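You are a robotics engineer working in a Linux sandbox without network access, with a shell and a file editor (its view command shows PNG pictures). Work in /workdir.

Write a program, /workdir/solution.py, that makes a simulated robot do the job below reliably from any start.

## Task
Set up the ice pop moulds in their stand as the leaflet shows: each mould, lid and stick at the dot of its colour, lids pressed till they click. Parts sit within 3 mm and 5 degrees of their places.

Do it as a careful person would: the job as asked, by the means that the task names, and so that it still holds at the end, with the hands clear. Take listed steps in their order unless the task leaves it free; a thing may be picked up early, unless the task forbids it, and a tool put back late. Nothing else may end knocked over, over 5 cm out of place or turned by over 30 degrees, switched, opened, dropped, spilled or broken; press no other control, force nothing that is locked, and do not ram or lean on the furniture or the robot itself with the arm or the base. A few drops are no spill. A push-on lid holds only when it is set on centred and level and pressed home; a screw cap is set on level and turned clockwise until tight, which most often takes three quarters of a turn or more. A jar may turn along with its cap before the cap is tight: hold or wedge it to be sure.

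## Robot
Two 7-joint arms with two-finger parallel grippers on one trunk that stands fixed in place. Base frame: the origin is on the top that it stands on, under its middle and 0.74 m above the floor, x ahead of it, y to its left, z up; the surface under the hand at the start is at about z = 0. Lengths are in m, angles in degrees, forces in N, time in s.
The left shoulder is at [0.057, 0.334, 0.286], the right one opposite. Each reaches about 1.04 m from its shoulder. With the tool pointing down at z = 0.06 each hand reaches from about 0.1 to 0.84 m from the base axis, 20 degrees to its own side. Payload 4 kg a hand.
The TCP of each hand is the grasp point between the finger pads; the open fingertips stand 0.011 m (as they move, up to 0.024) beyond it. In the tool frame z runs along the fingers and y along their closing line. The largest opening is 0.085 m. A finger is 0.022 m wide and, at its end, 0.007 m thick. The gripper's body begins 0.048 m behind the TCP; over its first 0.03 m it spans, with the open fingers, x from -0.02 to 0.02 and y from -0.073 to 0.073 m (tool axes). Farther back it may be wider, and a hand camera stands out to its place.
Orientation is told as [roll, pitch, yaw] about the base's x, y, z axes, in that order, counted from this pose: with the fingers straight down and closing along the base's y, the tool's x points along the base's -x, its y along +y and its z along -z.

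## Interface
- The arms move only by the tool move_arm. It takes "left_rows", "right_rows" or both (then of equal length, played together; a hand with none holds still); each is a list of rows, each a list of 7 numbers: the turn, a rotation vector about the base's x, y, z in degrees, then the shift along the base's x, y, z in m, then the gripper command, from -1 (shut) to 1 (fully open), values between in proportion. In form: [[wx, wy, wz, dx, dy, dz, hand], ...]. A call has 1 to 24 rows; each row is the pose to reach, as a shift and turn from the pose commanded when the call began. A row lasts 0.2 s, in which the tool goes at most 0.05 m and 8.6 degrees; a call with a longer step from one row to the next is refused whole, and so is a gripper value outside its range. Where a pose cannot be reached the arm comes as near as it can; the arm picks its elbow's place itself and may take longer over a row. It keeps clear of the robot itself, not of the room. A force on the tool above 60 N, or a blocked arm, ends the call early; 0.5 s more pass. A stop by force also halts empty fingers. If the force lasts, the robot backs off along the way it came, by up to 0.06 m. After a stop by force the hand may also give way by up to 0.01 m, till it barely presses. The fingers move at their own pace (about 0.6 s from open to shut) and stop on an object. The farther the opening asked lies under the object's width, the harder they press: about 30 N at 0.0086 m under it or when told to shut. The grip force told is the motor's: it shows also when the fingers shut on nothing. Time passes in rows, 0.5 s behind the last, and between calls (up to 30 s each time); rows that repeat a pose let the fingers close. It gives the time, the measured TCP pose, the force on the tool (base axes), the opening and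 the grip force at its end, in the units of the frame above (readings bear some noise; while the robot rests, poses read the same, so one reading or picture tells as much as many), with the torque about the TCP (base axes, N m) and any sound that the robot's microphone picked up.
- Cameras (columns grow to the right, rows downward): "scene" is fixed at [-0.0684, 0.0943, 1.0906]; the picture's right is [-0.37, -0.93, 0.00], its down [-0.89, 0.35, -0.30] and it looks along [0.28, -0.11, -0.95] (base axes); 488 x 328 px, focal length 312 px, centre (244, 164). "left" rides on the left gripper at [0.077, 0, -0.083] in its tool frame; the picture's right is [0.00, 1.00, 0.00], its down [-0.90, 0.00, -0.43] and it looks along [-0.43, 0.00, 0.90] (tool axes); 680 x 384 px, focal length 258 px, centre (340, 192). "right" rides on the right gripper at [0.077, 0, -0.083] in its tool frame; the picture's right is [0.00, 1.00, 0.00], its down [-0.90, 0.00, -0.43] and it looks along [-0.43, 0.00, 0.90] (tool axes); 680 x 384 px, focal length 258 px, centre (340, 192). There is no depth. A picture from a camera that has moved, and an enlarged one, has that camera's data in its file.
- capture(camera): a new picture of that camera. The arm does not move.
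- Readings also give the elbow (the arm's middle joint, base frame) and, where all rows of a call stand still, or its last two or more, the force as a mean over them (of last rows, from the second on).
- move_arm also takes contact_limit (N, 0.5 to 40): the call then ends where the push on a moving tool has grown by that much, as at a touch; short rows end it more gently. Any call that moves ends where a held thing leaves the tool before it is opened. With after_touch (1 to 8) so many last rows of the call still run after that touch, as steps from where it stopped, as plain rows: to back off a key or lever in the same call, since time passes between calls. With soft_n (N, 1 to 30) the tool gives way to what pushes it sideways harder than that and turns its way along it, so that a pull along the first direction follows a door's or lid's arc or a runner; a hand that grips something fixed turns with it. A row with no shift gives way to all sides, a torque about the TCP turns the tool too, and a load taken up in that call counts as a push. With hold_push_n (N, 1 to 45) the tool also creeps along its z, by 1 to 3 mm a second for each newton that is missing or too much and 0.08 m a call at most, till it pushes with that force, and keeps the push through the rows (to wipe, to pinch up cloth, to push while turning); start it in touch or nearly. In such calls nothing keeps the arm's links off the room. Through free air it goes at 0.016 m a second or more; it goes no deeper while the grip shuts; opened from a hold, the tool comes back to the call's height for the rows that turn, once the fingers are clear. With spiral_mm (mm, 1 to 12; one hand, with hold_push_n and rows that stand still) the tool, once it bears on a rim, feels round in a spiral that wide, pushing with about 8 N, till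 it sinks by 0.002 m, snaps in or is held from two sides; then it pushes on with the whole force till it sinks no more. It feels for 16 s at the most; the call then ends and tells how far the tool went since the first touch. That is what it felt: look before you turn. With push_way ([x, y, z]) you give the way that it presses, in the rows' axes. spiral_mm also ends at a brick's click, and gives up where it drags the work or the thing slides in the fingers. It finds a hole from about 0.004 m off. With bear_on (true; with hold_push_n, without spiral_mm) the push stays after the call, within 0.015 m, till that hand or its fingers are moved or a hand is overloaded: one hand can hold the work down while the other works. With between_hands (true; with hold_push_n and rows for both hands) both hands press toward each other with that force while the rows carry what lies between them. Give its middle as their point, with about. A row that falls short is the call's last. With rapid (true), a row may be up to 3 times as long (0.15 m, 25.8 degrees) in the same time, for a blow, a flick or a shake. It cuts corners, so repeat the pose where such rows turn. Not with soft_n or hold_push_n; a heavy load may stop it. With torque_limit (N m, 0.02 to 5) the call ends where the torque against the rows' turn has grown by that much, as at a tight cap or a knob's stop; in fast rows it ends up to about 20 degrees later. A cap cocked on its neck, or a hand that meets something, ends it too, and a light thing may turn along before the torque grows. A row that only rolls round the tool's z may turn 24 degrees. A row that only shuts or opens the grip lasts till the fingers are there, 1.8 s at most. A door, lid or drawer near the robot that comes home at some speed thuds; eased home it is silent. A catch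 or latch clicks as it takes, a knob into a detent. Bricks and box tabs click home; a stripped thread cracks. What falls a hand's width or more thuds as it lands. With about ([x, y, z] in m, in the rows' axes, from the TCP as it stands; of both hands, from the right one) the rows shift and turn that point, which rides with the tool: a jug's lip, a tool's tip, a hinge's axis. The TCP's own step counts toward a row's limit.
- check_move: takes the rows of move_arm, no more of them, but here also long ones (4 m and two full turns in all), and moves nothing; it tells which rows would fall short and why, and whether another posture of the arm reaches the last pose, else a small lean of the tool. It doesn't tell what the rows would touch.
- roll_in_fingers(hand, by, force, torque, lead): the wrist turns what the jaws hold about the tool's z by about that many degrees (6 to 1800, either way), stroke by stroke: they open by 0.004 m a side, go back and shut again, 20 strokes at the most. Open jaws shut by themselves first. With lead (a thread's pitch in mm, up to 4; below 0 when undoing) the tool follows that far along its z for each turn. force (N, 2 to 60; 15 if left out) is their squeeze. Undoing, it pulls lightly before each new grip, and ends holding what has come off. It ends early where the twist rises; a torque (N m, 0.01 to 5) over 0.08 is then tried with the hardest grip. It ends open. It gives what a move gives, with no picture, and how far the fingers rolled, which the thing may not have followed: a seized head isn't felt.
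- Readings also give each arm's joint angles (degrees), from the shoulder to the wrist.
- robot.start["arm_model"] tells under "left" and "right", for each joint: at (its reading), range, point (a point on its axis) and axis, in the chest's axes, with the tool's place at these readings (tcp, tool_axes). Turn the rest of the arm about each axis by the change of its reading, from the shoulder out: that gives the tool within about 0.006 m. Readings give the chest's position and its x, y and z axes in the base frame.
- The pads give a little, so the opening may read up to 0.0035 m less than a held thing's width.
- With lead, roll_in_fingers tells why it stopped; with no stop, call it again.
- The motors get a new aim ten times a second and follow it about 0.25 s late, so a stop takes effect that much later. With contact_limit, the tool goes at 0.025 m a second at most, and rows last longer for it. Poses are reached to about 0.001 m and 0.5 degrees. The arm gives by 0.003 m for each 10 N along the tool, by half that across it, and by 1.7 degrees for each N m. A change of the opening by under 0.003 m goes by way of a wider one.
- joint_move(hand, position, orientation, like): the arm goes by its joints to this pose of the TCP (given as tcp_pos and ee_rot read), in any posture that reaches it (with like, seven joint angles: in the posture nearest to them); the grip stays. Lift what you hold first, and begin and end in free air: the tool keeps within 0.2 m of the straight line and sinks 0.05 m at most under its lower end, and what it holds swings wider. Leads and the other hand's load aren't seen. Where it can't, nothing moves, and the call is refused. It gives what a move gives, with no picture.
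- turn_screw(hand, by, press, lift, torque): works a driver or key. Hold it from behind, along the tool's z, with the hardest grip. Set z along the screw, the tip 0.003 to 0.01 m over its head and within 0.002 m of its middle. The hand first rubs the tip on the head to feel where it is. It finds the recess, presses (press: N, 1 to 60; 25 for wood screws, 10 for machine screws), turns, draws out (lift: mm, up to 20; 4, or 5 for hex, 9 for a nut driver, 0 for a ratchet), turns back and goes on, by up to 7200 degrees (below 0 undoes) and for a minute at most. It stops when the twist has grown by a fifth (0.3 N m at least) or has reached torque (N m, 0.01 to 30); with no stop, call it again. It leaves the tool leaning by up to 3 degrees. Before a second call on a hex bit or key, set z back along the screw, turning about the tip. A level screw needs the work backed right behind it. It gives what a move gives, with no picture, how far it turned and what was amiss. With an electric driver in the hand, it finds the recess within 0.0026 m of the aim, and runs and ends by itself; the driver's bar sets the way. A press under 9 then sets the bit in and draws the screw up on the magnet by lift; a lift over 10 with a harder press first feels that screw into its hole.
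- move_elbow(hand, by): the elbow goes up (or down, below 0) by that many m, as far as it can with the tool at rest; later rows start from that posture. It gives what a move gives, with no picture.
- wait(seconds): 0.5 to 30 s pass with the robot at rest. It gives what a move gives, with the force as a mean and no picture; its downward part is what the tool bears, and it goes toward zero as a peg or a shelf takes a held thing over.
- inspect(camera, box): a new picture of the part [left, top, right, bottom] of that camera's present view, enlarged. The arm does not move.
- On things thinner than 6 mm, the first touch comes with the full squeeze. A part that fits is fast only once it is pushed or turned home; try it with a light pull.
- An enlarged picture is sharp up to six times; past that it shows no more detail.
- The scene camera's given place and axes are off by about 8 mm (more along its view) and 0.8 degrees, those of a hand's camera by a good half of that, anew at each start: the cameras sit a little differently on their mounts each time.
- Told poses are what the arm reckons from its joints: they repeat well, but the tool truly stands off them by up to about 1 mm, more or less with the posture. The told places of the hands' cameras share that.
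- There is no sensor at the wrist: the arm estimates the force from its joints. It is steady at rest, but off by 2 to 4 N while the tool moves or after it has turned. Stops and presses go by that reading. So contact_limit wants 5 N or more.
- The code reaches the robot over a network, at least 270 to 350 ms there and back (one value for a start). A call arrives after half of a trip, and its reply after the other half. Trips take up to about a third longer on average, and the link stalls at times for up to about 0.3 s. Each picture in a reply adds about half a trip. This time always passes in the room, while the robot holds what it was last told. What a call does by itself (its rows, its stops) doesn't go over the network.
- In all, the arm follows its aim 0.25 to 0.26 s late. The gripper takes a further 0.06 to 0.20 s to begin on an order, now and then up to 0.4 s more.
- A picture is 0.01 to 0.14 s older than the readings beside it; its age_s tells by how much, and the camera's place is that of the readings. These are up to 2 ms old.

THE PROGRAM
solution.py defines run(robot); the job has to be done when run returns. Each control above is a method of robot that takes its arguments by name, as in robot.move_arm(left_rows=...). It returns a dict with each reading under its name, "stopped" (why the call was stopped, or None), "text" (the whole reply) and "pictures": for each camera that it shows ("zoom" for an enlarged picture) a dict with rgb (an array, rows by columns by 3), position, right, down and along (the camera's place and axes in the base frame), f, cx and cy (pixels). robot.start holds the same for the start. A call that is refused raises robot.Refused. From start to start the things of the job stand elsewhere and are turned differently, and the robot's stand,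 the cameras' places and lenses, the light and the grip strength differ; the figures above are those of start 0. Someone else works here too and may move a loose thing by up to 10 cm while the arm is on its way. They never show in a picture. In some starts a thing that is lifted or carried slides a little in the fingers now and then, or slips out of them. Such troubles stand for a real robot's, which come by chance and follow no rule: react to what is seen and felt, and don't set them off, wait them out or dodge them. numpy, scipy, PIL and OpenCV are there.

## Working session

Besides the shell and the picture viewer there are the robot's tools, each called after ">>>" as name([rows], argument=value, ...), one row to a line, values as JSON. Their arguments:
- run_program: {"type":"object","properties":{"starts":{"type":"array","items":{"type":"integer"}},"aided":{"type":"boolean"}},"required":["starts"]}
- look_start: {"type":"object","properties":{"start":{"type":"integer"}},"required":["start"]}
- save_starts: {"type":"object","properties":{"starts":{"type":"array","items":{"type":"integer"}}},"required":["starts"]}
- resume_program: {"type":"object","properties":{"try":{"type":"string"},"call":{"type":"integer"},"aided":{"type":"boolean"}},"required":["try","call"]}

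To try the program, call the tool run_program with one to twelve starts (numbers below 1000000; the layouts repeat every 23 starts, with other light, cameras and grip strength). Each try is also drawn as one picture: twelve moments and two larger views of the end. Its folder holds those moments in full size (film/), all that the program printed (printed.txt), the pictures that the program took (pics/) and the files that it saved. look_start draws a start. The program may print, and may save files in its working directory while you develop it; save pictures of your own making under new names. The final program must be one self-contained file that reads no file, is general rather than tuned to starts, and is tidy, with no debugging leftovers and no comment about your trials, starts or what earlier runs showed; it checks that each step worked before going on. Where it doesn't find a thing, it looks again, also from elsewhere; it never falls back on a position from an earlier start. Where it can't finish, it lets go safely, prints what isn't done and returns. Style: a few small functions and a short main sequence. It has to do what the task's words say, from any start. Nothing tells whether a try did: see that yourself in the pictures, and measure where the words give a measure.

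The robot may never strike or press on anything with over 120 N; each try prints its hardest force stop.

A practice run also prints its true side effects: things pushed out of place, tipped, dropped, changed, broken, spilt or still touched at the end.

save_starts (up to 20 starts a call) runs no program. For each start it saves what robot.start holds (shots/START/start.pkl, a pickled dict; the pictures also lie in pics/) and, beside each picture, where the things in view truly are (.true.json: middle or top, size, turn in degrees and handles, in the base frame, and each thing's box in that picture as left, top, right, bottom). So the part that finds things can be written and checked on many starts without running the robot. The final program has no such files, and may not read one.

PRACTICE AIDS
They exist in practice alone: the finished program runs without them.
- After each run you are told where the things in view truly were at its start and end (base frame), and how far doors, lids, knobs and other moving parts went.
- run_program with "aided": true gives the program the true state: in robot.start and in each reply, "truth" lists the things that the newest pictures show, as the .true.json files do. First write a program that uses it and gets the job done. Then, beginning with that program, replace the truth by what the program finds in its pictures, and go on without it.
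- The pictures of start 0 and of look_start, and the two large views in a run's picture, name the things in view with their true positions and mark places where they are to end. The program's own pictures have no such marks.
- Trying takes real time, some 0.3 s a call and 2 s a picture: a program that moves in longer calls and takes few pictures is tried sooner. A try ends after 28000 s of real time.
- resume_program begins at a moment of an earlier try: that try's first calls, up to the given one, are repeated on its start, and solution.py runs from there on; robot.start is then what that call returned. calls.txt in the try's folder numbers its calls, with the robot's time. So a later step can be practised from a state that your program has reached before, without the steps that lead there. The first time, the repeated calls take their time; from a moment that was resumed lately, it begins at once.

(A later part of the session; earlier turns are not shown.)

```bash
cd /workdir; cat src/a_geometry.py src/b_parts.py src/c_fit.py
```

```text
"""Sets up the ice pop moulds: the plate on the stand's pegs, then the moulds, the lids and the sticks.

Things are found by their colours in the hand cameras' pictures and measured by fitting their shapes to the edges
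seen. Each part is measured again in the fingers, lined up over its place, lowered by touch and looked at.
"""
import collections
import contextlib
import functools
import itertools

import cv2
import numpy as np
from scipy.ndimage import gaussian_filter, gaussian_filter1d, maximum_filter1d
from scipy.optimize import linear_sum_assignment
from scipy.spatial import ConvexHull
from scipy.spatial.transform import Rotation

MM = 0.001
DEG = np.pi / 180
UP = np.array([0.0, 0.0, 1.0])
DOWN = np.diag([-1.0, 1.0, -1.0, 1.0])


# ---------------------------------------------------------------- poses

def shift(x=0.0, y=0.0, z=0.0):
    pose = np.eye(4)
    pose[:3, 3] = x, y, z
    return pose


def turn(axis, degrees):
    pose = np.eye(4)
    pose[:3, :3] = Rotation.from_euler(axis, degrees, degrees=True).as_matrix()
    return pose


def nudge(step):
    """The pose of a shift (m) followed by a rotation vector (rad)."""
    pose = shift(*step[:3])
    pose[:3, :3] = cv2.Rodrigues(np.array(step[3:], float))[0]
    return pose


def step_of(pose):
    return np.r_[pose[:3, 3], Rotation.from_matrix(pose[:3, :3]).as_rotvec()]


def inv(pose):
    return np.linalg.inv(pose)


def apply(pose, points):
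    return points @ pose[:3, :3].T + pose[:3, 3]


def unit(vectors):
    return vectors / (np.linalg.norm(vectors, axis=-1, keepdims=True) + 1e-12)


def raised(pose, height, way=UP):
    return shift(*height * way) @ pose


def yaw_of(pose):
    return np.arctan2(pose[1, 0], pose[0, 0]) / DEG


def levelled(pose, height):
    return shift(*pose[:2, 3], height) @ turn("z", yaw_of(pose))


def tilt_of(pose):
    return np.arccos(np.clip(pose[2, 2], -1, 1)) / DEG


def gap(a, b):
    """Distance (m) and angle (degrees) between two poses."""
    step = step_of(inv(a) @ b)
    return np.linalg.norm(step[:3]), np.linalg.norm(step[3:]) / DEG


# ---------------------------------------------------------------- shapes

def ring(z, size_x, size_y, radius=0.0, x=0.0, y=0.0):
    """Corners of a level rounded rectangle that is given in mm."""
    count = 1 if radius == 0 else 3 if 2 * radius < min(size_x, size_y) else 6
    points = []
    for quarter, (sx, sy) in enumerate([(1, 1), (-1, 1), (-1, -1), (1, -1)]):
        share = np.linspace(0, 1, count) if count == 3 else (np.arange(count) + 0.5) / count
        for angle in (quarter + share) * np.pi / 2:
            points.append([x + sx * (size_x / 2 - radius) + radius * np.cos(angle),
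                           y + sy * (size_y / 2 - radius) + radius * np.sin(angle), z])
    return np.array(points) * MM


class Solid:
    """A convex body between two rings; `rims` tells which of them show as edges."""

    def __init__(self, low, high, rims=(True, True)):
        self.low, self.high, self.rims = low, high, rims
        self.points = np.vstack([low, high])
        self.planes = np.unique(ConvexHull(self.points).equations.round(7), axis=0)
        normals = unit(np.cross(np.roll(low, -1, axis=0) - low, high - low))
        self.sides = normals * np.sign(((low - self.points.mean(0)) * normals).sum(1))[:, None]

    def outline(self, eye):
        """The side edges that form the outline as seen from `eye`."""
        facing = ((eye - self.low) * self.sides).sum(1) > 0
        edges = facing != np.roll(facing, 1)
        return self.low[edges], self.high[edges]

    def hides(self, eye, points, margin):
        near = self.planes[:, :3] @ eye + self.planes[:, 3] - margin
        far = points @ self.planes[:, :3].T + self.planes[:, 3] - margin
        crossing = near / np.where(near == far, 1e-12, near - far)
        enter = np.where(near > 0, np.where(far < 0, crossing, 2.0), 0.0).max(1)
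        leave = np.where((near <= 0) & (far > 0), crossing, 1.0).min(1)
        return enter < leave


def block(z0, z1, size_x, size_y, radius=0.0, x=0.0, y=0.0, rims=(True, True)):
    return Solid(ring(z0, size_x, size_y, radius, x, y), ring(z1, size_x, size_y, radius, x, y), rims)


def along(starts, ends, spacing):
    """Evenly spread points on line segments, with the segments' directions."""
    counts = np.maximum(1, np.round(np.linalg.norm(ends - starts, axis=1) / spacing)).astype(int)
    which = np.repeat(np.arange(len(counts)), counts)
    share = np.concatenate([(np.arange(n) + 0.5) / n for n in counts] + [[]])
    return starts[which] + share[:, None] * (ends - starts)[which], unit(ends - starts)[which]


class Shape:
    """A thing as convex solids, with `marks`: the rings of holes and prints on its top faces."""

    def __init__(self, solids, marks=(), spacing=1.2 * MM):
        self.solids, self.marks, self.spacing = solids, list(marks), spacing
        self.points = np.vstack([s.points for s in solids])
        self.middle = (self.points.min(0) + self.points.max(0)) / 2
        self.half = np.ptp(self.points, axis=0) / 2
        self.radius = np.linalg.norm(self.half)
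        rings = [r for s in solids for r, shows in zip((s.low, s.high), s.rims) if shows] + self.marks
        self.rims = along(np.vstack(rings), np.vstack([np.roll(r, -1, axis=0) for r in rings]), spacing)

    def hides(self, eye, points, margin):
        return np.any([s.hides(eye, points, margin) for s in self.solids], axis=0)

    def distance(self, points):
        """How far the points lie outside the shape, at the least; below zero inside it."""
        return np.min([(points @ s.planes[:, :3].T + s.planes[:, 3]).max(-1) for s in self.solids], axis=0)

    def lowest(self, pose):
        return apply(pose, self.points)[:, 2].min()

    def edges(self, eye):
        """Points on the edges that are visible from `eye`, and the edges' directions."""
        sides = [along(*s.outline(eye), 1.5 * self.spacing) for s in self.solids]
        points, directions = (np.vstack(column) for column in zip(self.rims, *sides))
        free = ~self.hides(eye, points + unit(eye - points) * 0.4 * MM, -0.02 * MM)
        return points[free], directions[free]

    def skin(self):
        """Points all over the surface; the thinner a solid, the closer they lie."""
        points = []
        for s in self.solids:
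            spacing = np.clip(0.45 * np.ptp(s.points, axis=0).min(), 6 * MM, 18 * MM)
            for share in np.linspace(0, 1, int(np.linalg.norm(s.high - s.low, axis=1).max() / spacing) + 2):
                level = s.low + share * (s.high - s.low)
                points += [level, along(level, np.roll(level, -1, axis=0), spacing)[0], level.mean(0)]
        return np.vstack(points)

    def core(self):
        """Points spread through the inside."""
        volumes, random = np.array([ConvexHull(s.points).volume for s in self.solids]), np.random.default_rng(0)
        points = []
        for s in random.choice(self.solids, 150, p=volumes / volumes.sum()):
            level = s.low + random.uniform(0.1, 0.9) * (s.high - s.low)
            rim = random.dirichlet([1, 1]) @ np.roll(level, random.integers(len(level)), axis=0)[:2]
            points.append(level.mean(0) + 0.85 * np.sqrt(random.uniform()) * (rim - level.mean(0)))
        return np.array(points)


def joined(bodies):
    """One shape made of (shape, pose) pairs."""
    solids = [Solid(apply(pose, s.low), apply(pose, s.high), s.rims) for shape, pose in bodies for s in shape.solids]
    return Shape(solids, [apply(pose, mark) for shape, pose in bodies for mark in shape.marks], 3 * MM)


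# ---------------------------------------------------------------- the things of the job (mm)

COLOURS = ("red", "orange", "yellow", "green", "blue", "purple")
SLOT_X = [46.0 * (i - 2.5) for i in range(6)]
POST_X, POST_Y = (-150.0, 150.0), 4.0


def post(x):
    return [block(8, 74, 16, 16, 8, x, POST_Y, rims=(False, True)),
            block(74, 83.5, 9.2, 9.2, 4.6, x, POST_Y, rims=(False, False)),
            Solid(ring(83.5, 9.2, 9.2, 4.6, x, POST_Y), ring(86, 6, 6, 3, x, POST_Y), (False, True))]


STAND = Shape([block(0, 6.5, 332, 92, rims=(False, True)), *post(POST_X[0]), *post(POST_X[1])],
              [ring(8.2, 16.3, 16.3, 8.15, x, -35) for x in SLOT_X], 3 * MM)
PLATE = Shape([block(0, 9, 324, 58, rims=(False, True))],
              [ring(9, 25.6, 45.6, x=x) for x in SLOT_X] + [ring(9, 10.2, 10.2, 5.1, x) for x in POST_X], 3 * MM)
MOULD = Shape([Solid(ring(0, 19.5, 38.3, 3), ring(72, 24.1, 43.6, 3), (True, False)), block(72, 84, 29, 50, 3.6)],
              [ring(84, 19.4, 39.4, 1.8)])
LID = Shape([block(0, 6, 18.5, 37.5, 2, rims=(True, False)), block(6, 10, 29, 50, 3),
             block(10, 22, 14, 24, 2.8, rims=(False, True))], [ring(22, 7, 14.4, 0.8)], 0.9 * MM)
STICK = Shape([Solid(ring(0, 1, 5.7), ring(4, 2.1, 9.7), (True, False)),
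               block(4, 74, 2.1, 9.7, rims=(False, False)), block(74, 77, 10, 20, 2),
               block(77, 105.5, 6.4, 14, 2, rims=(False, False)),
               Solid(ring(105.5, 6.4, 14, 2), ring(110, 5, 9.8, 1.5), (False, True))], (), 0.9 * MM)
BLOCK = Shape([block(0, 38.5, 217, 40.4, rims=(False, True))], (), 3 * MM)
LEAFLET = Shape([Solid(ring(0, 421, 1), ring(264, 421, 1, y=149))], (), 8 * MM)
EASEL = Shape([Solid(ring(0, 421, 196, y=97.5), ring(264, 421, 1, y=149))], (), 8 * MM)

DOT = Shape([block(8, 8.4, 17, 17, 8.5, y=-35 - POST_Y)])
DOTS = np.array([[x, -35, 8.2] for x in SLOT_X]) * MM
STICK_BEDS = [shift(x * MM, 0, 5 * MM) for x in np.linspace(-91.5, 91.5, 6)]


# ---------------------------------------------------------------- the robot's own bodies (mm)

MOUNT = shift(0.0769, 0, -0.0833) @ turn("y", -25.5) @ turn("z", 90)
FULL_OPENING = 0.085
HAND_BACK = Shape([block(-165, -90, 78, 78, 39), block(-116, -75, 66, 28, x=66), block(-120, -75, 30, 44, x=-45),
                   block(-166, -129, 52, 92, x=55)])
BALL = Shape([block(-50, 50, 110, 110, 55)])
MAST = Shape([block(0, 125, 110, 110, 55), block(125, 1100, 44, 44, 22)])
ARM_BASE = Shape([block(0, 150, 116, 116, 58), block(150, 345, 124, 124, 62)])
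COLUMNS = [(MAST, np.eye(4)), (ARM_BASE, shift(0.06, 0.33)), (ARM_BASE, shift(0.06, -0.33))]


def tip_reach(opening):
    """How far the fingertips stand beyond the TCP; they swing on an arc."""
    return 0.0244 + np.sqrt(0.05715 ** 2 - (opening / 2 - 0.0065) ** 2) - 0.05715


def pads(opening, layers=((0, 1.55), (1.55, 6.6))):
    """The two finger pads, each a rubber layer on a plate with rounded tips."""
    solids, middle = [], tip_reach(opening) / MM - 18.75
    for side, layer in itertools.product((-1, 1), layers):
        faces = [np.vstack([ring(side * (opening / MM / 2 + depth), 22, 37.5, radius, y=middle)[half]
                            for radius, half in ((4.4, slice(0, 6)), (0.1, slice(6, 12)))])[:, [0, 2, 1]]
                 for depth in layer]
        solids.append(Solid(*faces, (layer[0] == 0, True)))
    return Shape(solids)


@functools.lru_cache(None)
def fingers(opening_mm):
    """The fingers with their linkage, and the palm."""
    half, tip = opening_mm / 2, tip_reach(opening_mm * MM) / MM
    solids = [block(-90, -62, 40, 90), *pads(opening_mm * MM, [(0, 6.6)]).solids]
    for side in (-1, 1):
        solids += [block(tip - 37.5, tip - 6.5, 16, 6.4, y=side * (half + 9.8)),
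                   block(tip - 57, tip - 35.5, 28, 32, y=side * (half + 16)),
                   Solid(ring(-66, 39, 60, y=side * 41), ring(tip - 46, 39, 32, y=side * (half + 17))),
                   block(-90, -66, 39, 40, y=side * 51)]
    return Shape(solids, (), 5 * MM)


# ---------------------------------------------------------------- pictures

WOOD, LIGHT, GREY, DARK, TABLE, OTHER = range(6, 12)
HUES = [(-22, 13, 0.3), (13, 37, 0.4), (37, 75, 0.33), (85, 165, 0.27), (200, 235, 0.36), (245, 315, 0.25)]
TABLE_RGB = np.array([97.0, 112.0, 130.0])


class View:
    """A picture from a hand's camera whose given place in the tool frame is `mount`.

    `nominal` is the camera's pose by design, `camera` its pose as calibrated, and `screens` are the (shape, pose)
    pairs that block its sight.
    """

    def __init__(self, picture, mount=MOUNT[:3, 3]):
        self.rgb = np.asarray(picture["rgb"])
        self.f = picture["f"]
        self.centre = np.array([picture["cx"], picture["cy"]]) - 0.5
        axes = np.array([picture["right"], picture["down"], picture["along"]], float).T
        given = shift(*picture["position"])
        given[:3, :3] = Rotation.from_matrix(axes).as_matrix() @ MOUNT[:3, :3].T
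        self.tool = given @ shift(*-mount)
        self.camera = self.nominal = self.tool @ MOUNT
        self.smooth = cv2.GaussianBlur(self.rgb.astype(np.float32), (0, 0), 0.8)
        self.screens, self.labels = [], None

    def classify(self, balance):
        """Labels each pixel with a part's colour, or as WOOD, LIGHT, GREY, DARK, TABLE or OTHER."""
        colours = cv2.GaussianBlur(self.rgb.astype(np.float32), (0, 0), 0.5) * np.float32(balance / 255)
        hue, saturation, value = cv2.split(cv2.cvtColor(colours, cv2.COLOR_RGB2HSV))
        hue = (hue + 30) % 360 - 30
        self.labels = np.full(hue.shape, OTHER, np.uint8)
        self.labels[(abs(hue - 212) < 22) & (saturation > 0.15)] = TABLE
        self.labels[saturation < 0.17] = np.select([value > 0.5, value > 0.36], [LIGHT, GREY], DARK)[saturation < 0.17]
        for label, (low, high, least) in enumerate(HUES):
            self.labels[(hue >= low) & (hue < high) & (saturation > least) & (value > 0.1)] = label
        self.labels[(abs(hue - 33) < 4.5) & (abs(saturation - 0.38) < 0.14)] = WOOD

    def silhouette(self, bodies):
        """The pixels that some (shape, pose) pairs cover."""
        mask = np.zeros(self.rgb.shape[:2], np.uint8)
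        frame = np.float32([[0, 0], [1, 0], [1, 1], [0, 1]]) * np.float32(mask.shape[::-1]) * 1.2 - 20
        for shape, pose in bodies:
            for solid in shape.solids:
                points = apply(pose, solid.points)
                depth = (points - self.camera[:3, 3]) @ self.camera[:3, 2] - 5 * MM
                i, j = np.nonzero((depth[:, None] > 0) & (depth <= 0))
                cuts = points[i] + (points[j] - points[i]) * (depth[i] / (depth[i] - depth[j]))[:, None]
                pixels = self.project(np.vstack([points[depth > 0], cuts]))
                if len(pixels):
                    hull = np.float32(cv2.convexHull(np.float32(pixels)))
                    area, hull = cv2.intersectConvexConvex(hull, frame)
                    if area > 0:
                        cv2.fillConvexPoly(mask, np.rint(hull * 4).astype(np.int32), 1, shift=2)
        return mask > 0

    def project(self, points):
        local = apply(inv(self.camera), points)
        return self.f * local[..., :2] / np.maximum(local[..., 2:], 1e-3) + self.centre

    def holds(self, pixels, border=0):
        size = np.array(self.rgb.shape[1::-1])
        return ((pixels >= border) & (pixels <= size - 1 - border)).all(-1)

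    def shows(self, points, screens=()):
        """Which of the points lie in the picture with nothing known in front of them."""
        eye, free = self.camera[:3, 3], self.holds(self.project(points), 3)
        rays = unit(points - eye)
        for shape, pose in [*self.screens, *screens]:
            near = free & (np.linalg.norm(np.cross(rays, apply(pose, shape.middle) - eye), axis=1) < shape.radius)
            if near.any():
                free[near] = ~shape.hides(apply(inv(pose), eye), apply(inv(pose), points[near]), 0.7 * MM)
        return free

    def labels_at(self, points, screens=()):
        columns, rows = np.rint(self.project(points[self.shows(points, screens)])).astype(int).T
        return self.labels[rows, columns]

    def sample(self, image, pixels):
        pixels = pixels.astype(np.float32)
        return cv2.remap(image, pixels[..., 0], pixels[..., 1], cv2.INTER_LINEAR,
                         borderMode=cv2.BORDER_REPLICATE)


class Edges:
    """A shape's visible edge points in one view, and the picture's edges found across them."""

    def __init__(self, view, shape, pose, reach, screens=()):
        self.view = view
        eye = view.camera[:3, 3]
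        points, directions = shape.edges(apply(inv(pose), eye))
        keep = view.shows(apply(pose, points), screens)
        self.points, directions = points[keep], directions[keep]
        self.pixels = view.project(apply(pose, self.points))
        tangents = unit(view.project(apply(pose, self.points + 0.2 * MM * directions)) - self.pixels)
        self.normals = tangents[:, ::-1] * [1, -1]
        self.scale = view.f / np.linalg.norm(apply(pose, shape.middle) - eye)
        self.span = int(np.clip(reach * self.scale, 3, 90)) + 2
        self.strength, self.places = self.peaks(tangents)

    def peaks(self, tangents):
        offsets = np.arange(-self.span, self.span + 1.0)
        if not len(self.points):
            return np.zeros((2, 0, len(offsets)))
        lines = self.pixels[:, None] + offsets[:, None] * self.normals[:, None]
        stride = np.clip(0.4 * MM * self.scale, 0.7, 2.0)
        colours = np.mean([self.view.sample(self.view.smooth, lines + k * stride * tangents[:, None])
                           for k in (-1, 0, 1)], axis=0)
        slope = np.linalg.norm(np.gradient(colours, axis=1), axis=2)
        before, after = np.roll(slope, 1, axis=1), np.roll(slope, -1, axis=1)
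        peak = (slope >= maximum_filter1d(slope, 3, axis=1)) & self.view.holds(lines, 1)
        peak[:, [0, -1]] = False
        fine = 0.5 * (after - before) / np.maximum(2 * slope - before - after, 1e-6)
        strength = slope ** 2 / (slope ** 2 + 3.0 ** 2) * (0.7 + 0.3 * np.minimum(slope / 20, 1))
        return np.where(peak, strength, 0.0), offsets + np.where(peak, fine, 0.0)

    def offsets(self, pose):
        """How far (pixels) each point lies off its starting place when the shape is at `pose`."""
        return ((self.view.project(apply(pose, self.points)) - self.pixels) * self.normals).sum(1)

    def slopes(self, pose, frame):
        """How the offsets change as the shape moves along and about the axes of `frame`."""
        points, camera = apply(pose, self.points), self.view.camera
        local = apply(inv(camera), points)
        across = np.c_[self.normals, -(self.normals * local[:, :2]).sum(1) / local[:, 2]] * self.view.f / local[:, 2:]
        across = across @ camera[:3, :3].T @ frame[:3, :3]
        return np.c_[across, np.cross(apply(inv(frame), points), across)]

    def match(self, pose, blur):
        """For each point the distance (pixels) to the likeliest edge, and the trust in it."""
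        misses = self.places - self.offsets(pose)[:, None]
        trust = self.strength * np.exp(-0.5 * (misses / max(blur * self.scale, 0.8)) ** 2)
        best = np.arange(len(misses)), trust.argmax(1)
        return misses[best], trust[best]

    def equations(self, pose, slopes, blur):
        """The normal equations for a step, of the given `slopes`, that brings the points onto their edges."""
        misses, trust = self.match(pose, blur)
        weighted = slopes.T * trust / (1.0 + (0.5 * MM * self.scale) ** 2)
        return weighted @ slopes, weighted @ misses

    def votes(self, pose, frame, steps, blur):
        """The support that the picture gives to each of many small steps from `pose`."""
        width = max(blur * self.scale, 0.8)
        field = np.minimum(gaussian_filter1d(self.strength, width, axis=1, mode="constant") * width * 2.5, 1)
        field[:, [0, -1]] = 0
        columns = np.float32(steps) @ np.float32(self.slopes(pose, frame).T) + (self.span + 0.5)
        columns = np.clip(columns, 0, 2 * self.span).astype(np.int32)
        return np.float32(field).take(columns + np.arange(len(field)) * field.shape[1]).sum(1)


def fit(shape, pose, views, spread, search=None, screens=(), frame=None):
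    """Lays the shape's edges on those of the views.

    Returns its pose and the share of its edges that matched, among those of the direction that matched worst.
    `spread` is how far the pose may stray and `search` how far to look first, both as three
    shifts (mm) and three turns (degrees) in `frame`, or else in the shape's own frame.
    """
    units = np.array([MM] * 3 + [DEG] * 3)
    frame = pose if frame is None else frame
    offset = inv(frame) @ pose
    if search is not None:
        search = np.array(search) * units
        arms = apply(offset, shape.points)
        travel = np.r_[search[:3], search[3:] * [np.abs(np.delete(arms, k, 1)).max() for k in range(3)]].max()
        count = 17 if np.count_nonzero(search) <= 3 else 9
        for zoom in (1.0, 3.0 / count):
            steps = np.stack(np.meshgrid(*[np.linspace(-s, s, count) * zoom if s else 0.0 for s in search]), -1)
            steps = steps.reshape(-1, 6)
            votes = sum(Edges(v, shape, frame @ offset, 1.5 * zoom * travel, screens)
                        .votes(frame @ offset, frame, steps, zoom * travel / count) for v in views)
            frame = frame @ nudge(steps[np.argmax(votes - 1e-3 * np.linalg.norm(steps, axis=1))])
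    start, stiffness = frame, 1 / np.maximum(np.array(spread) * units, 1e-7) ** 2
    for blurs in ([0.8, 0.8, 0.6, 0.5], [0.4, 0.3, 0.3, 0.2]):
        edges = [Edges(v, shape, frame @ offset, 2.5 * MM, screens) for v in views]
        for blur in blurs:
            normal, pull = np.diag(stiffness), -stiffness * step_of(inv(start) @ frame)
            for e in edges:
                left, right = e.equations(frame @ offset, e.slopes(frame @ offset, frame), blur * MM)
                normal, pull = normal + left, pull + right
            frame = frame @ nudge(np.linalg.solve(normal, pull))
    matched = np.concatenate([e.match(frame @ offset, 0.35 * MM)[1] for e in edges]) > 0.3
    weights = (np.vstack([e.normals for e in edges]) @ ring(0, 2000, 2000, 1000)[:12, :2].T) ** 2
    return frame @ offset, (matched @ weights / np.maximum(weights.sum(0), 10)).min()


def best_fit(fits):
    """The first of the (pose, share) pairs, unless it leaves doubt and a later one is clearly better."""
    best, bar = None, -1.0
    for pose, share in fits:
        if share > bar:
            best, bar = (pose, share), share + (0.06 if best is None else 0.0)
        if best[1] > 0.9:
            break
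    return best


def fit_pads(view, opening):
    """The camera's true place on the hand, as a correction to its nominal pose, and the share that matched."""
    shape = pads(opening)
    pose, share = max((fit(shape, view.tool @ shift(x * MM, 0, z * MM), [view], [6, 6, 6, 0.6, 0.6, 0.6],
                           [5, 10, 5, 0, 0, 0]) for x in (-7, 0, 7) for z in (-7, 0, 7)), key=lambda f: f[1])
    return inv(MOUNT) @ inv(pose) @ view.nominal, share


def calibrate(correction, close_up, opening, gauges, views):
    """Refines a camera's correction, as found from a close-up of its pads, by things that lie on the table.

    `gauges` holds the (shape, pose) pairs of things that the views show.
    """
    start, poses = correction, [pose for _, pose in gauges]
    spread = np.array([4, 4, 4, 0.5, 0.5, 0.5] + [50, 50, 1.5, 0.1, 0.1, 10] * len(gauges))
    stiffness = np.diag(1 / (spread * np.tile([MM] * 3 + [DEG] * 3, len(gauges) + 1)) ** 2)
    close_up.camera = close_up.nominal @ correction
    edges = Edges(close_up, pads(opening), close_up.tool, 5 * MM)
    stiffness[:6, :6] += edges.equations(close_up.tool, edges.slopes(close_up.tool, close_up.camera), 0.3 * MM)[0]
    for blur in (2.5, 1.5, 1.0, 0.6, 0.4, 0.3):
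        strayed = [inv(start) @ correction] + [inv(a) @ b for (_, a), b in zip(gauges, poses)]
        normal, pull = stiffness, -stiffness @ np.concatenate([step_of(s) for s in strayed])
        for (index, pose), view in itertools.product(enumerate(poses), views):
            view.camera = view.nominal @ correction
            edges = Edges(view, gauges[index][0], pose, 5 * MM)
            slopes = np.zeros((len(edges.points), len(spread)))
            slopes[:, 6 * index + 6:6 * index + 12] = edges.slopes(pose, pose)
            slopes[:, :6] = -edges.slopes(pose, view.camera)
            left, right = edges.equations(pose, slopes, blur * MM)
            normal, pull = normal + left, pull + right
        steps = np.linalg.solve(normal, pull).reshape(-1, 6)
        correction = correction @ nudge(steps[0])
        poses = [pose @ nudge(step) for pose, step in zip(poses, steps[1:])]
    return correction
```

```bash
cd /workdir; cat src/e_search.py src/h_scene.py
```

```text
# ---------------------------------------------------------------- finding things

SEARCH_AREA = (-0.06, 0.98, -0.76, 0.76)


class Thing:
    """A thing in the room; `paints` are the labels of its pixels, `bulk` is the room that it takes up.

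    `pose` is None while it is not found.
    """

    def __init__(self, name, shape, paints, bulk=None):
        self.name, self.shape, self.paints, self.bulk = name, shape, paints, bulk or shape
        self.pose = None

    def paint_seen(self, pose, views, screens):
        """The share of its inside that shows its paint at this pose, and the number of points in sight."""
        labels = np.concatenate([view.labels_at(apply(pose, self.shape.core), screens) for view in views])
        hits = np.isin(labels, self.paints)
        return hits.sum() / max(np.where(hits | (labels >= WOOD), 1, 0.4).sum(), 1), len(labels)


def paint_shares(views, masks, xs, ys, z, doubt=0.7):
    """For each point of a level grid, the share of the views that show a paint in line with it."""
    step, total = xs[1] - xs[0], 0
    for view, mask in zip(views, masks):
        plane = inv(view.camera)[:3] @ np.array([[0, step, xs[0]], [step, 0, ys[0]], [0, 0, z], [0, 0, 1]])
        lens = np.array([[view.f, 0, view.centre[0]], [0, view.f, view.centre[1]], [0, 0, 1]])
        total = total + cv2.warpPerspective(mask, lens @ plane, (len(ys), len(xs)),
                                            flags=cv2.INTER_LINEAR | cv2.WARP_INVERSE_MAP)
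    return total[..., 0] / (total[..., 1] + doubt)


def paint_masks(paints, views, screens):
    """For each view, where it shows the paints, and how much each pixel has to say on that."""
    masks = []
    for view in views:
        seen, hit = ~view.silhouette(view.screens + screens), np.isin(view.labels, paints)
        masks.append(np.float32(np.dstack([hit & seen, np.where(hit | (view.labels >= WOOD), 1, 0.4) * seen])))
    return masks


def stencils(shape, levels, step, yaws):
    """Level slices of a shape at each yaw, weighing +1 in all inside it and -1 in all around it."""
    reach = int(np.linalg.norm(shape.points[:, :2], axis=1).max() / step) + 4
    offsets = step * np.arange(-reach, reach + 1)
    points = np.stack(np.meshgrid(offsets, offsets, levels, indexing="ij"), -1)
    distance = shape.distance(points) / step
    inside, around = np.clip(0.6 - distance, 0, 1), (distance > 1) & (distance < 3.5)
    weights = np.float32(inside / inside.sum() - around / around.sum())
    return np.array([cv2.warpAffine(weights, cv2.getRotationMatrix2D((reach, reach), yaw, 1), weights.shape[:2])
                     for yaw in yaws])


def likely_poses(thing, views, screens, outline):
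    """The few poses, best first, at which a thing that stands on the table would account for its paint."""
    masks = paint_masks(thing.paints, views, screens)
    step = max(4 * MM, thing.shape.radius / 24)
    xs, ys = np.arange(*SEARCH_AREA[:2], step), np.arange(*SEARCH_AREA[2:], step)
    yaws = np.linspace(0, 360, 2 * int(2.4 * thing.shape.radius / step), endpoint=False)
    off_table = overhang(outline, np.stack(np.meshgrid(xs, ys, indexing="ij"), -1)) > 0.03 - 0.35 * thing.shape.radius
    height = 2 * thing.shape.half[2]
    levels = np.r_[height * np.linspace(0.07, 0.93, 5), height + 3 * step]
    shares = np.float32([paint_shares(views, masks, xs, ys, z) for z in levels])
    kernels = stencils(thing.shape, levels, step, yaws).transpose(0, 3, 1, 2)
    promise = sum(cv2.filter2D(s, -1, k, borderType=cv2.BORDER_CONSTANT) for s, k in zip(shares, kernels.mean(0)))
    i, j = np.unravel_index(np.argsort(off_table - promise, axis=None)[:2000], promise.shape)
    padded = np.pad(shares, [(0, 0)] + [(kernels.shape[-1] // 2,) * 2] * 2)
    patches = np.lib.stride_tricks.sliding_window_view(padded, kernels.shape[1:])[0, i, j]
    scores = np.tensordot(patches, kernels, ([1, 2, 3], [1, 2, 3]))
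    least, poses = max(0.7 * scores.max(), 0.12), []
    while len(poses) < 3 and scores.max() > least:
        n, k = np.unravel_index(scores.argmax(), scores.shape)
        poses.append(shift(xs[i[n]], ys[j[n]]) @ turn("z", yaws[k]))
        scores[np.hypot(i - i[n], j - j[n]) < 7] = -1
    return poses


def stray_paint(thing, views, screens, outline):
    """The few places, best first, at which the views agree on a thing's paint outside the `screens`."""
    masks = paint_masks(thing.paints, views, screens)
    xs, ys, zs = np.arange(*SEARCH_AREA[:2], 0.005), np.arange(*SEARCH_AREA[2:], 0.005), np.arange(0.004, 0.16, 0.007)
    grid = np.stack(np.meshgrid(xs, ys, zs, indexing="ij"), -1)
    shares = np.dstack([paint_shares(views, masks, xs, ys, z, 2.0) for z in zs])
    scores = gaussian_filter(shares ** 4, thing.shape.radius / 0.02, mode="constant")
    scores *= (overhang(outline, grid[:, :, :1]) < 0.03)
    least, places = max(0.1 * scores.max(), 1e-4), []
    while len(places) < 3 and scores.max() > least:
        places.append(grid[np.unravel_index(scores.argmax(), scores.shape)])
        scores[np.linalg.norm(grid - places[-1], axis=-1) < 1.5 * thing.shape.radius] = 0
    return places


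def tangent_planes(view, paints, screens, centre, radius):
    """Planes through the camera that enclose the patch of paint near `centre`, as rows (normal, offset)."""
    mask = np.uint8(paint_masks(paints, [view], screens)[0][..., 0])
    _, patches, stats, middles = cv2.connectedComponentsWithStats(cv2.morphologyEx(mask, cv2.MORPH_OPEN, None))
    eye = view.camera[:3, 3]
    near = np.linalg.norm(middles - view.project(centre), axis=1) < radius * view.f / np.linalg.norm(centre - eye)
    areas = np.r_[0, (stats[:, cv2.CC_STAT_AREA] * near)[1:]]
    if areas.max() < 100:
        return np.zeros((0, 4))
    pixels = np.argwhere((areas > 0.1 * areas.max())[patches])[:, ::-1] - view.centre
    directions = ring(0, 2000, 2000, 1000)[:, :2]
    normals = unit(np.c_[directions, -(pixels @ directions.T).max(0) / view.f]) @ view.camera[:3, :3].T
    return np.c_[normals, normals @ eye]


def enclosed_poses(shape, planes):
    """A few unlike poses, best first, at which a shape touches the planes; where it is hidden it may pass them."""
    corners, normals = shape.points[ConvexHull(shape.points).vertices], planes[:, :3]

    def placed(turns):
        reach = np.max([turns.apply(corner) @ normals.T for corner in corners], axis=0)
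        gaps, weights = planes[:, 3] - reach, np.ones_like(reach)
        for scale in (8 * MM, 3 * MM, 1.5 * MM):
            weighted = normals.T * weights[:, None]
            places = np.linalg.solve(weighted @ normals, weighted @ gaps[..., None])[..., 0]
            misses = gaps - places @ normals.T
            weights = np.where(misses > 0, 1.0, 0.5) / (1 + (misses / scale) ** 2)
        return places, (np.where(misses > 0, 1.0, 0.5) * np.log1p((misses / scale) ** 2)).sum(1)

    random = np.random.default_rng(0)
    turns = Rotation.from_quat(random.normal(size=(6000, 4)))
    errors = placed(turns)[1]
    for _ in range(8):
        best = turns[errors.argmin()]
        apart = np.minimum(*((turns.inv() * best * Rotation.from_euler("z", a)).magnitude() for a in (0, np.pi)))
        errors[apart < 35 * DEG] = np.inf
        for spread in (8, 4, 2, 1):
            trials = best * Rotation.from_rotvec(random.normal(0, spread * DEG, (150, 3)))
            places, misfits = placed(trials)
            best = trials[misfits.argmin()]
        yield nudge(np.r_[places[misfits.argmin()], best.as_rotvec()])


def settle(shape, pose, views, reach, angle, screens=(), slack=1):
    """Fits a thing that lies on something level; it may be `reach` (mm) and `angle` off in that plane."""
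    spread = [reach, reach, 0.7 * slack, 0.3 * slack, 0.3 * slack, angle]
    return fit(shape, pose, views, spread, [reach, reach, 0, 0, 0, angle], screens, levelled(pose, pose[2, 3]))


def best_match(thing, guesses, views, screens, angle=14.0):
    """The upright guess that the views bear out best, as fitted; None if they bear out none."""
    reach = max(7.0, thing.shape.radius / MM / 12)
    angle = min(angle, 1.2 * reach * MM / np.linalg.norm(thing.shape.half[:2]) / DEG)
    best, best_merit = None, 0.0
    for guess in guesses:
        if thing.paint_seen(guess, views, screens)[0] > 0.2:
            pose, share = settle(thing.shape, guess, views, reach, angle, screens)
            paint, count = thing.paint_seen(pose, views, screens)
            if share > 0.4 and paint > 0.33 and count > 60 and share * paint > best_merit:
                best, best_merit = levelled(pose, guess[2, 3]), share * paint
    return best


def any_pose(thing, guess, views, screens, namesakes):
    """The pose of a thing that is near `guess` and may lie any way, from close views; None if it isn't there."""
    centre, radius = apply(guess, thing.shape.middle), thing.shape.radius + 0.02
    planes = [tangent_planes(view, thing.paints, namesakes, centre, radius) for view in views]
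    guesses = list(enclosed_poses(thing.shape, np.vstack(planes))) if sum(len(p) > 0 for p in planes) > 1 else []
    best, best_merit = None, 0.0
    for pose in [guess, *guesses]:
        for search in ([3, 3, 3, 0, 0, 0], None):
            pose, share = fit(thing.shape, pose, views, [3, 3, 3, 6, 6, 6], search, screens,
                              pose @ shift(*thing.shape.middle))
        paint = thing.paint_seen(pose, views, screens)[0]
        if share > 0.6 and paint > 0.4 and thing.shape.lowest(pose) > -4 * MM and share * paint > best_merit:
            best, best_merit = pose, share * paint
    return best


def read_dots(stand_pose, views, screens):
    """For each colour the number of the slot that has its dot; None if the dots don't show clearly."""
    spots = np.vstack([ring(0, 7, 7, 3.5)[::3], [[0, 0, 0]]])
    votes = np.array([np.bincount(np.concatenate([v.labels_at(apply(stand_pose, dot + spots), screens)
                                                  for v in views]), minlength=OTHER + 1)[:6] for dot in DOTS]).T
    colours, slots = linear_sum_assignment(-votes)
    return slots if (votes[colours, slots] > 0.6 * votes.sum(0)[slots] + 2).sum() >= 5 else None


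def table_outline(views):
    """The sides of the table top as seen, as rows (a, b, c) with a x + b y + c below zero on it."""
    xs, ys = np.arange(-0.2, 1.1, 0.01), np.arange(-1.0, 1.0, 0.01)
    top = np.uint8(paint_shares(views, paint_masks([TABLE], views, COLUMNS), xs, ys, 0) > 0.45)
    i, j = np.nonzero(cv2.erode(top, np.ones((3, 3), np.uint8)))
    return ConvexHull(np.vstack([np.c_[xs[i], ys[j]], [[-0.1, 0.42], [-0.1, -0.42]]])).equations


def overhang(outline, points):
    """How far the points lie beyond the table's sides."""
    return (points[..., :2] @ outline[:, :2].T + outline[:, 2]).max(-1)


def colour_balance(views):
    """The gains that give the table top, which fills most of these views, its usual colour."""
    grid = np.stack(np.meshgrid(np.arange(0.1, 0.5, 0.01), np.arange(-0.45, 0.45, 0.01), 0), -1).reshape(-1, 3)
    colours = np.vstack([v.sample(v.smooth, v.project(grid)[:, None])[v.shows(grid), 0] for v in views])
    usual = np.median(colours, axis=0)
    for _ in range(3):
        tint = np.linalg.norm(unit(colours) - unit(usual), axis=1)
        usual = np.median(colours[tint <= np.median(tint)], axis=0)
    return TABLE_RGB / usual


# ---------------------------------------------------------------- what stands where

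KINDS = {"plate": Kind(PLATE, 1.7, {0: 58}, 4.5, {0: 58}, [("y", 0, 0)], depth=12, play=0.8, doubt=2),
         "mould": Kind(MOULD, 74, {0: 50, 90: 29}, 78, {0: 50, 90: 29}, [("y", 0, 0)], depth=72, play=0.8, doubt=8),
         "lid": Kind(LID, 11.2, {90: 14, 0: 24}, 8, {0: 50, 90: 29},
                     [("y", 0, 0), ("x", 38, 0), ("y", 38, 0), ("y", 122, 122)], depth=6, play=0.6, doubt=10),
         "stick": Kind(STICK, 89, {90: 6.4, 0: 14}, 95, {90: 6.4, 0: 14}, [], depth=74, play=1.2, doubt=1)}
SEAT_HEIGHTS = {"plate": 0.074, "mould": 0.011, "lid": 0.089, "stick": 0.037}
STATIONS = [[(0.36, 0.33, 90), (0.36, 0.2, 180), (0.36, 0.05, -90), (0.38, -0.1, 90)],
            [(0.28, 0.12, 130), (0.55, 0.05, -110), (0.58, 0.3, 180), (0.32, 0.42, -110)]]
VANTAGES = [shift(-0.03, 0.13, -0.2), shift(-0.08, 0, -0.18), shift(-0.03, -0.13, -0.2), shift(0.09, 0, -0.19)]


class Part(Thing):
    """A thing to be fitted onto its `support`; `home` is its place in the stand's frame."""

    def __init__(self, name, paint, support):
        self.kind = KINDS[name.split()[-1]]
        super().__init__(name, self.kind.shape, [paint])
        self.support, self.seated, self.origin = support, False, None
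        self.home = shift(0, POST_Y * MM, SEAT_HEIGHTS[name.split()[-1]])


class Scene:
    """The two hands, the things on the table and where each was last seen."""

    def __init__(self, robot):
        self.hands = [Hand(robot, name) for name in SIDE]
        self.leaflet = Thing("leaflet", LEAFLET, [LIGHT, GREY], EASEL)
        self.stand = Thing("stand", STAND, [DARK, GREY])
        self.block = Thing("block", BLOCK, [WOOD])
        self.plate = Part("plate", LIGHT, self.stand)
        self.stages, supports = [[self.plate]], [self.plate] * 6
        for kind in ("mould", "lid", "stick"):
            supports = [Part(f"{colour} {kind}", paint, supports[paint]) for paint, colour in enumerate(COLOURS)]
            self.stages.append(supports)
        self.parts = sum(self.stages, [])
        self.things = [self.leaflet, self.plate, self.stand, self.block] + self.parts[1:]
        self.outline, self.slots, self.mishaps = np.array([[1.0, 0.0, -2.0]]), None, 0

    def bodies(self, *without):
        return COLUMNS + [(t.bulk, t.pose) for t in self.things if t.pose is not None and t not in without]

    def seated(self):
        return [part for part in self.parts if part.seated]

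    def missing(self):
        return [thing for thing in self.things if thing.pose is None]

    def rack(self):
        """The stand with all that is seated in it, as one thing."""
        shape = joined([(STAND, np.eye(4))] + [(part.shape, part.home) for part in self.seated()])
        return Thing("rack", shape, self.stand.paints + [part.paints[0] for part in self.seated()])

    def place(self, thing, pose):
        """Notes a thing's new pose; what is seated goes with the stand."""
        thing.pose = pose
        for part in self.seated():
            part.pose = self.stand.pose @ part.home

    def other(self, hand):
        return self.hands[hand is self.hands[0]]

    def spaces(self, *without):
        """The room that each hand has while the other one is parked."""
        return [Space(hand, self.bodies(*without), PARKED, self.outline) for hand in self.hands]

    def travel(self, hand, goal):
        """Brings a hand to a tool pose: straight up over the loose things, across by the joints, straight down."""
        distance, angle = gap(hand.pose, goal)
        if distance > 0.03 or angle > 8:
            space = Space(hand, self.bodies(), self.other(hand).joints, self.outline)
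            rise = space.free_rise(hand.pose, CRUISE)
            if rise > 5 * MM:
                hand.rise(rise)
            hand.trail = space.route(goal)
            for joints in hand.trail[1:]:
                hand.swing(joints)
        distance, angle = gap(hand.pose, goal)
        if distance > 3 * MM or angle > 1:
            hand.go([goal])

    def park(self, hand):
        pose = forward(hand.side, PARKED)[0]
        if gap(hand.pose, pose)[0] > 0.03:
            self.travel(hand, pose)

    def visit(self, hand, tools, points=None):
        """Views from those of the tool poses that the hand can get to."""
        self.park(self.other(hand))
        views = []
        for tool in tools:
            with contextlib.suppress(Trouble):
                self.travel(hand, tool)
                views.append(hand.look(points))
        return views

    def stations(self, hand, places):
        """Tool poses high above the table, for wide views."""
        tools = [upright_tool(x, y * hand.side, 0.38, yaw * hand.side) for x, y, yaw in places]
        return [tool for tool in tools if overhang(self.outline, tool[:3, 3]) < -0.07]

    def locate(self, thing, views):
        """The pose of a thing that stands upright on the table, or of a stick in its block; None if not found."""
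        screens = self.bodies(thing)
        if thing.shape is STICK:
            beds = [] if self.block.pose is None else [self.block.pose @ bed for bed in STICK_BEDS]
            return best_match(thing, beds, views, screens, 0.5)
        if thing is not self.stand:
            return best_match(thing, likely_poses(thing, views, screens, self.outline), views, screens)
        rack, screens = self.rack(), self.bodies(thing, *self.seated())
        guesses = [guess @ twist for guess in likely_poses(rack, views, screens, self.outline)
                   for twist in (np.eye(4), HALF_TURN)]
        if thing.pose is not None:
            guesses = [levelled(thing.pose, 0), *(guess for guess in guesses if gap(guess, thing.pose)[1] < 90)]
        return best_match(rack, guesses, views, screens)

    def namesakes(self, part):
        """The bodies that show a part's paint without being that part."""
        things = [t for t in self.things if t is not part and t.pose is not None]
        bodies = [(t.shape, t.pose) for t in things if t is self.leaflet or t.paints == part.paints]
        if part is not self.plate:
            bodies.append((DOT, self.stand.pose @ shift(*part.home[:2, 3])))
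        return bodies + COLUMNS

    def examine(self, part, guess):
        """Looks closely at where a part may be, from several sides; returns its pose, however it lies, or None."""
        centre, reach = apply(guess, part.shape.middle), part.shape.radius + 0.02
        options = []
        for space, yaw in itertools.product(self.spaces(), range(0, 360, 45)):
            tools = [upright_tool(*centre, yaw) @ vantage for vantage in VANTAGES]
            costs = np.minimum([space.view_cost(tool) for tool in tools], 6)
            options.append((costs.sum(), space.hand, list(itertools.compress(tools, costs < 6))))
        _, hand, tools = min(options, key=lambda option: option[0] + (option[1].pose[2, 3] > 0.5))
        hand.set_opening(FULL_OPENING)
        views = self.visit(hand, tools, centre + reach * np.vstack([np.eye(3), -np.eye(3)]))
        return any_pose(part, guess, views, self.bodies(part), self.namesakes(part)) if len(views) > 1 else None

    def in_doubt(self, thing, views):
        """Whether the views show a thing's place well, but not the thing in it; the stand is always in doubt."""
        screens = self.bodies(thing, *self.seated()) if thing is self.stand else self.bodies(thing)
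        in_sight = thing.paint_seen(thing.pose, views, screens)[1] > 150
        return in_sight and (thing is self.stand or best_match(thing, [thing.pose], views, screens, 1.0) is None)

    def review(self, views):
        """Checks the loose things against new views: finds moved furniture anew and forgets moved parts."""
        for thing in self.things:
            if thing in self.parts:
                if thing.pose is not None and not thing.seated and self.in_doubt(thing, views):
                    thing.pose = None
            elif thing.pose is None or self.in_doubt(thing, views):
                pose = self.locate(thing, views)
                if pose is not None:
                    self.place(thing, pose)

    def learn_slots(self, views):
        """Gives each part the slot that has the dot of its colour, if the views show the dots."""
        if self.slots is None and self.stand.pose is not None:
            self.slots = read_dots(self.stand.pose, views, self.bodies(self.stand))
            for part in self.parts[1:] * (self.slots is not None):
                part.home[0, 3] = SLOT_X[self.slots[part.paints[0]]] * MM

    def find(self, part, views):
        """The pose of a part that may have been moved or dropped; None if it isn't found."""
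        upright = self.locate(part, views)
        if part.shape is STICK and upright is not None:
            return upright
        places = stray_paint(part, views, self.namesakes(part), self.outline)
        for guess in [upright] * (upright is not None) + [shift(*place - part.shape.middle) for place in places]:
            pose = self.examine(part, guess)
            if pose is not None:
                return pose
        return None

    def search(self):
        """Looks the table over, from more and more places till everything is found."""
        views, first = [], min(self.hands, key=lambda hand: hand.pose[2, 3])
        for places, hand in itertools.product(STATIONS, (first, self.other(first))):
            views += self.visit(hand, self.stations(hand, places))
            if not views:
                continue
            self.review(views)
            self.learn_slots(views)
            for part in self.parts:
                if part.pose is None and self.slots is not None:
                    part.pose = self.find(part, views)
            if not self.missing():
                return

    def first_tour(self, hand):
        """A hand's views of the table and of its own pads, by which it learns how its camera sits and sees."""
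        tools, fits = self.stations(hand, STATIONS[0]), []
        views = self.visit(hand, tools)
        for tool in reversed(tools):
            self.travel(hand, tool)
            close_up = hand.look(apply(hand.pose, pads(hand.opening + 0.02).points))
            close_up.screens = []
            fits.append((*fit_pads(close_up, hand.opening), close_up))
            if fits[-1][1] > 0.75:
                break
        hand.correction, _, close_up = max(fits, key=lambda entry: entry[1])
        hand.balance = colour_balance(views)
        for view in views:
            view.camera = view.nominal @ hand.correction
            view.classify(hand.balance)
        return views, close_up

    def first_survey(self):
        """Tours the table with both hands, calibrates their cameras and finds the things."""
        for hand in self.hands:
            hand.rise(0.4 - hand.pose[2, 3])
            hand.set_opening(0.05)
        for hand in sorted(self.hands, key=lambda h: -h.side * h.pose[1, 3]):
            hand.swing(PARKED)
        tours, close_ups = zip(*[self.first_tour(hand) for hand in self.hands])
        views = tours[0] + tours[1]
        self.outline = table_outline(views)
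        for thing in (self.leaflet, self.plate, self.stand):
            thing.pose = self.locate(thing, views)
        gauges = [(t.shape, t.pose) for t in (self.plate, self.stand) if t.pose is not None]
        for hand, own, close_up in zip(self.hands, tours, close_ups):
            hand.correction = calibrate(hand.correction, close_up, hand.opening, gauges, own)
            for view in own:
                view.camera = view.nominal @ hand.correction
        for thing in self.missing():
            thing.pose = self.locate(thing, views)
        self.learn_slots(views)
        if self.slots is None or any(thing not in self.parts for thing in self.missing()):
            self.search()
        if self.slots is None:
            raise Trouble("the stand and its dots are not found")
```

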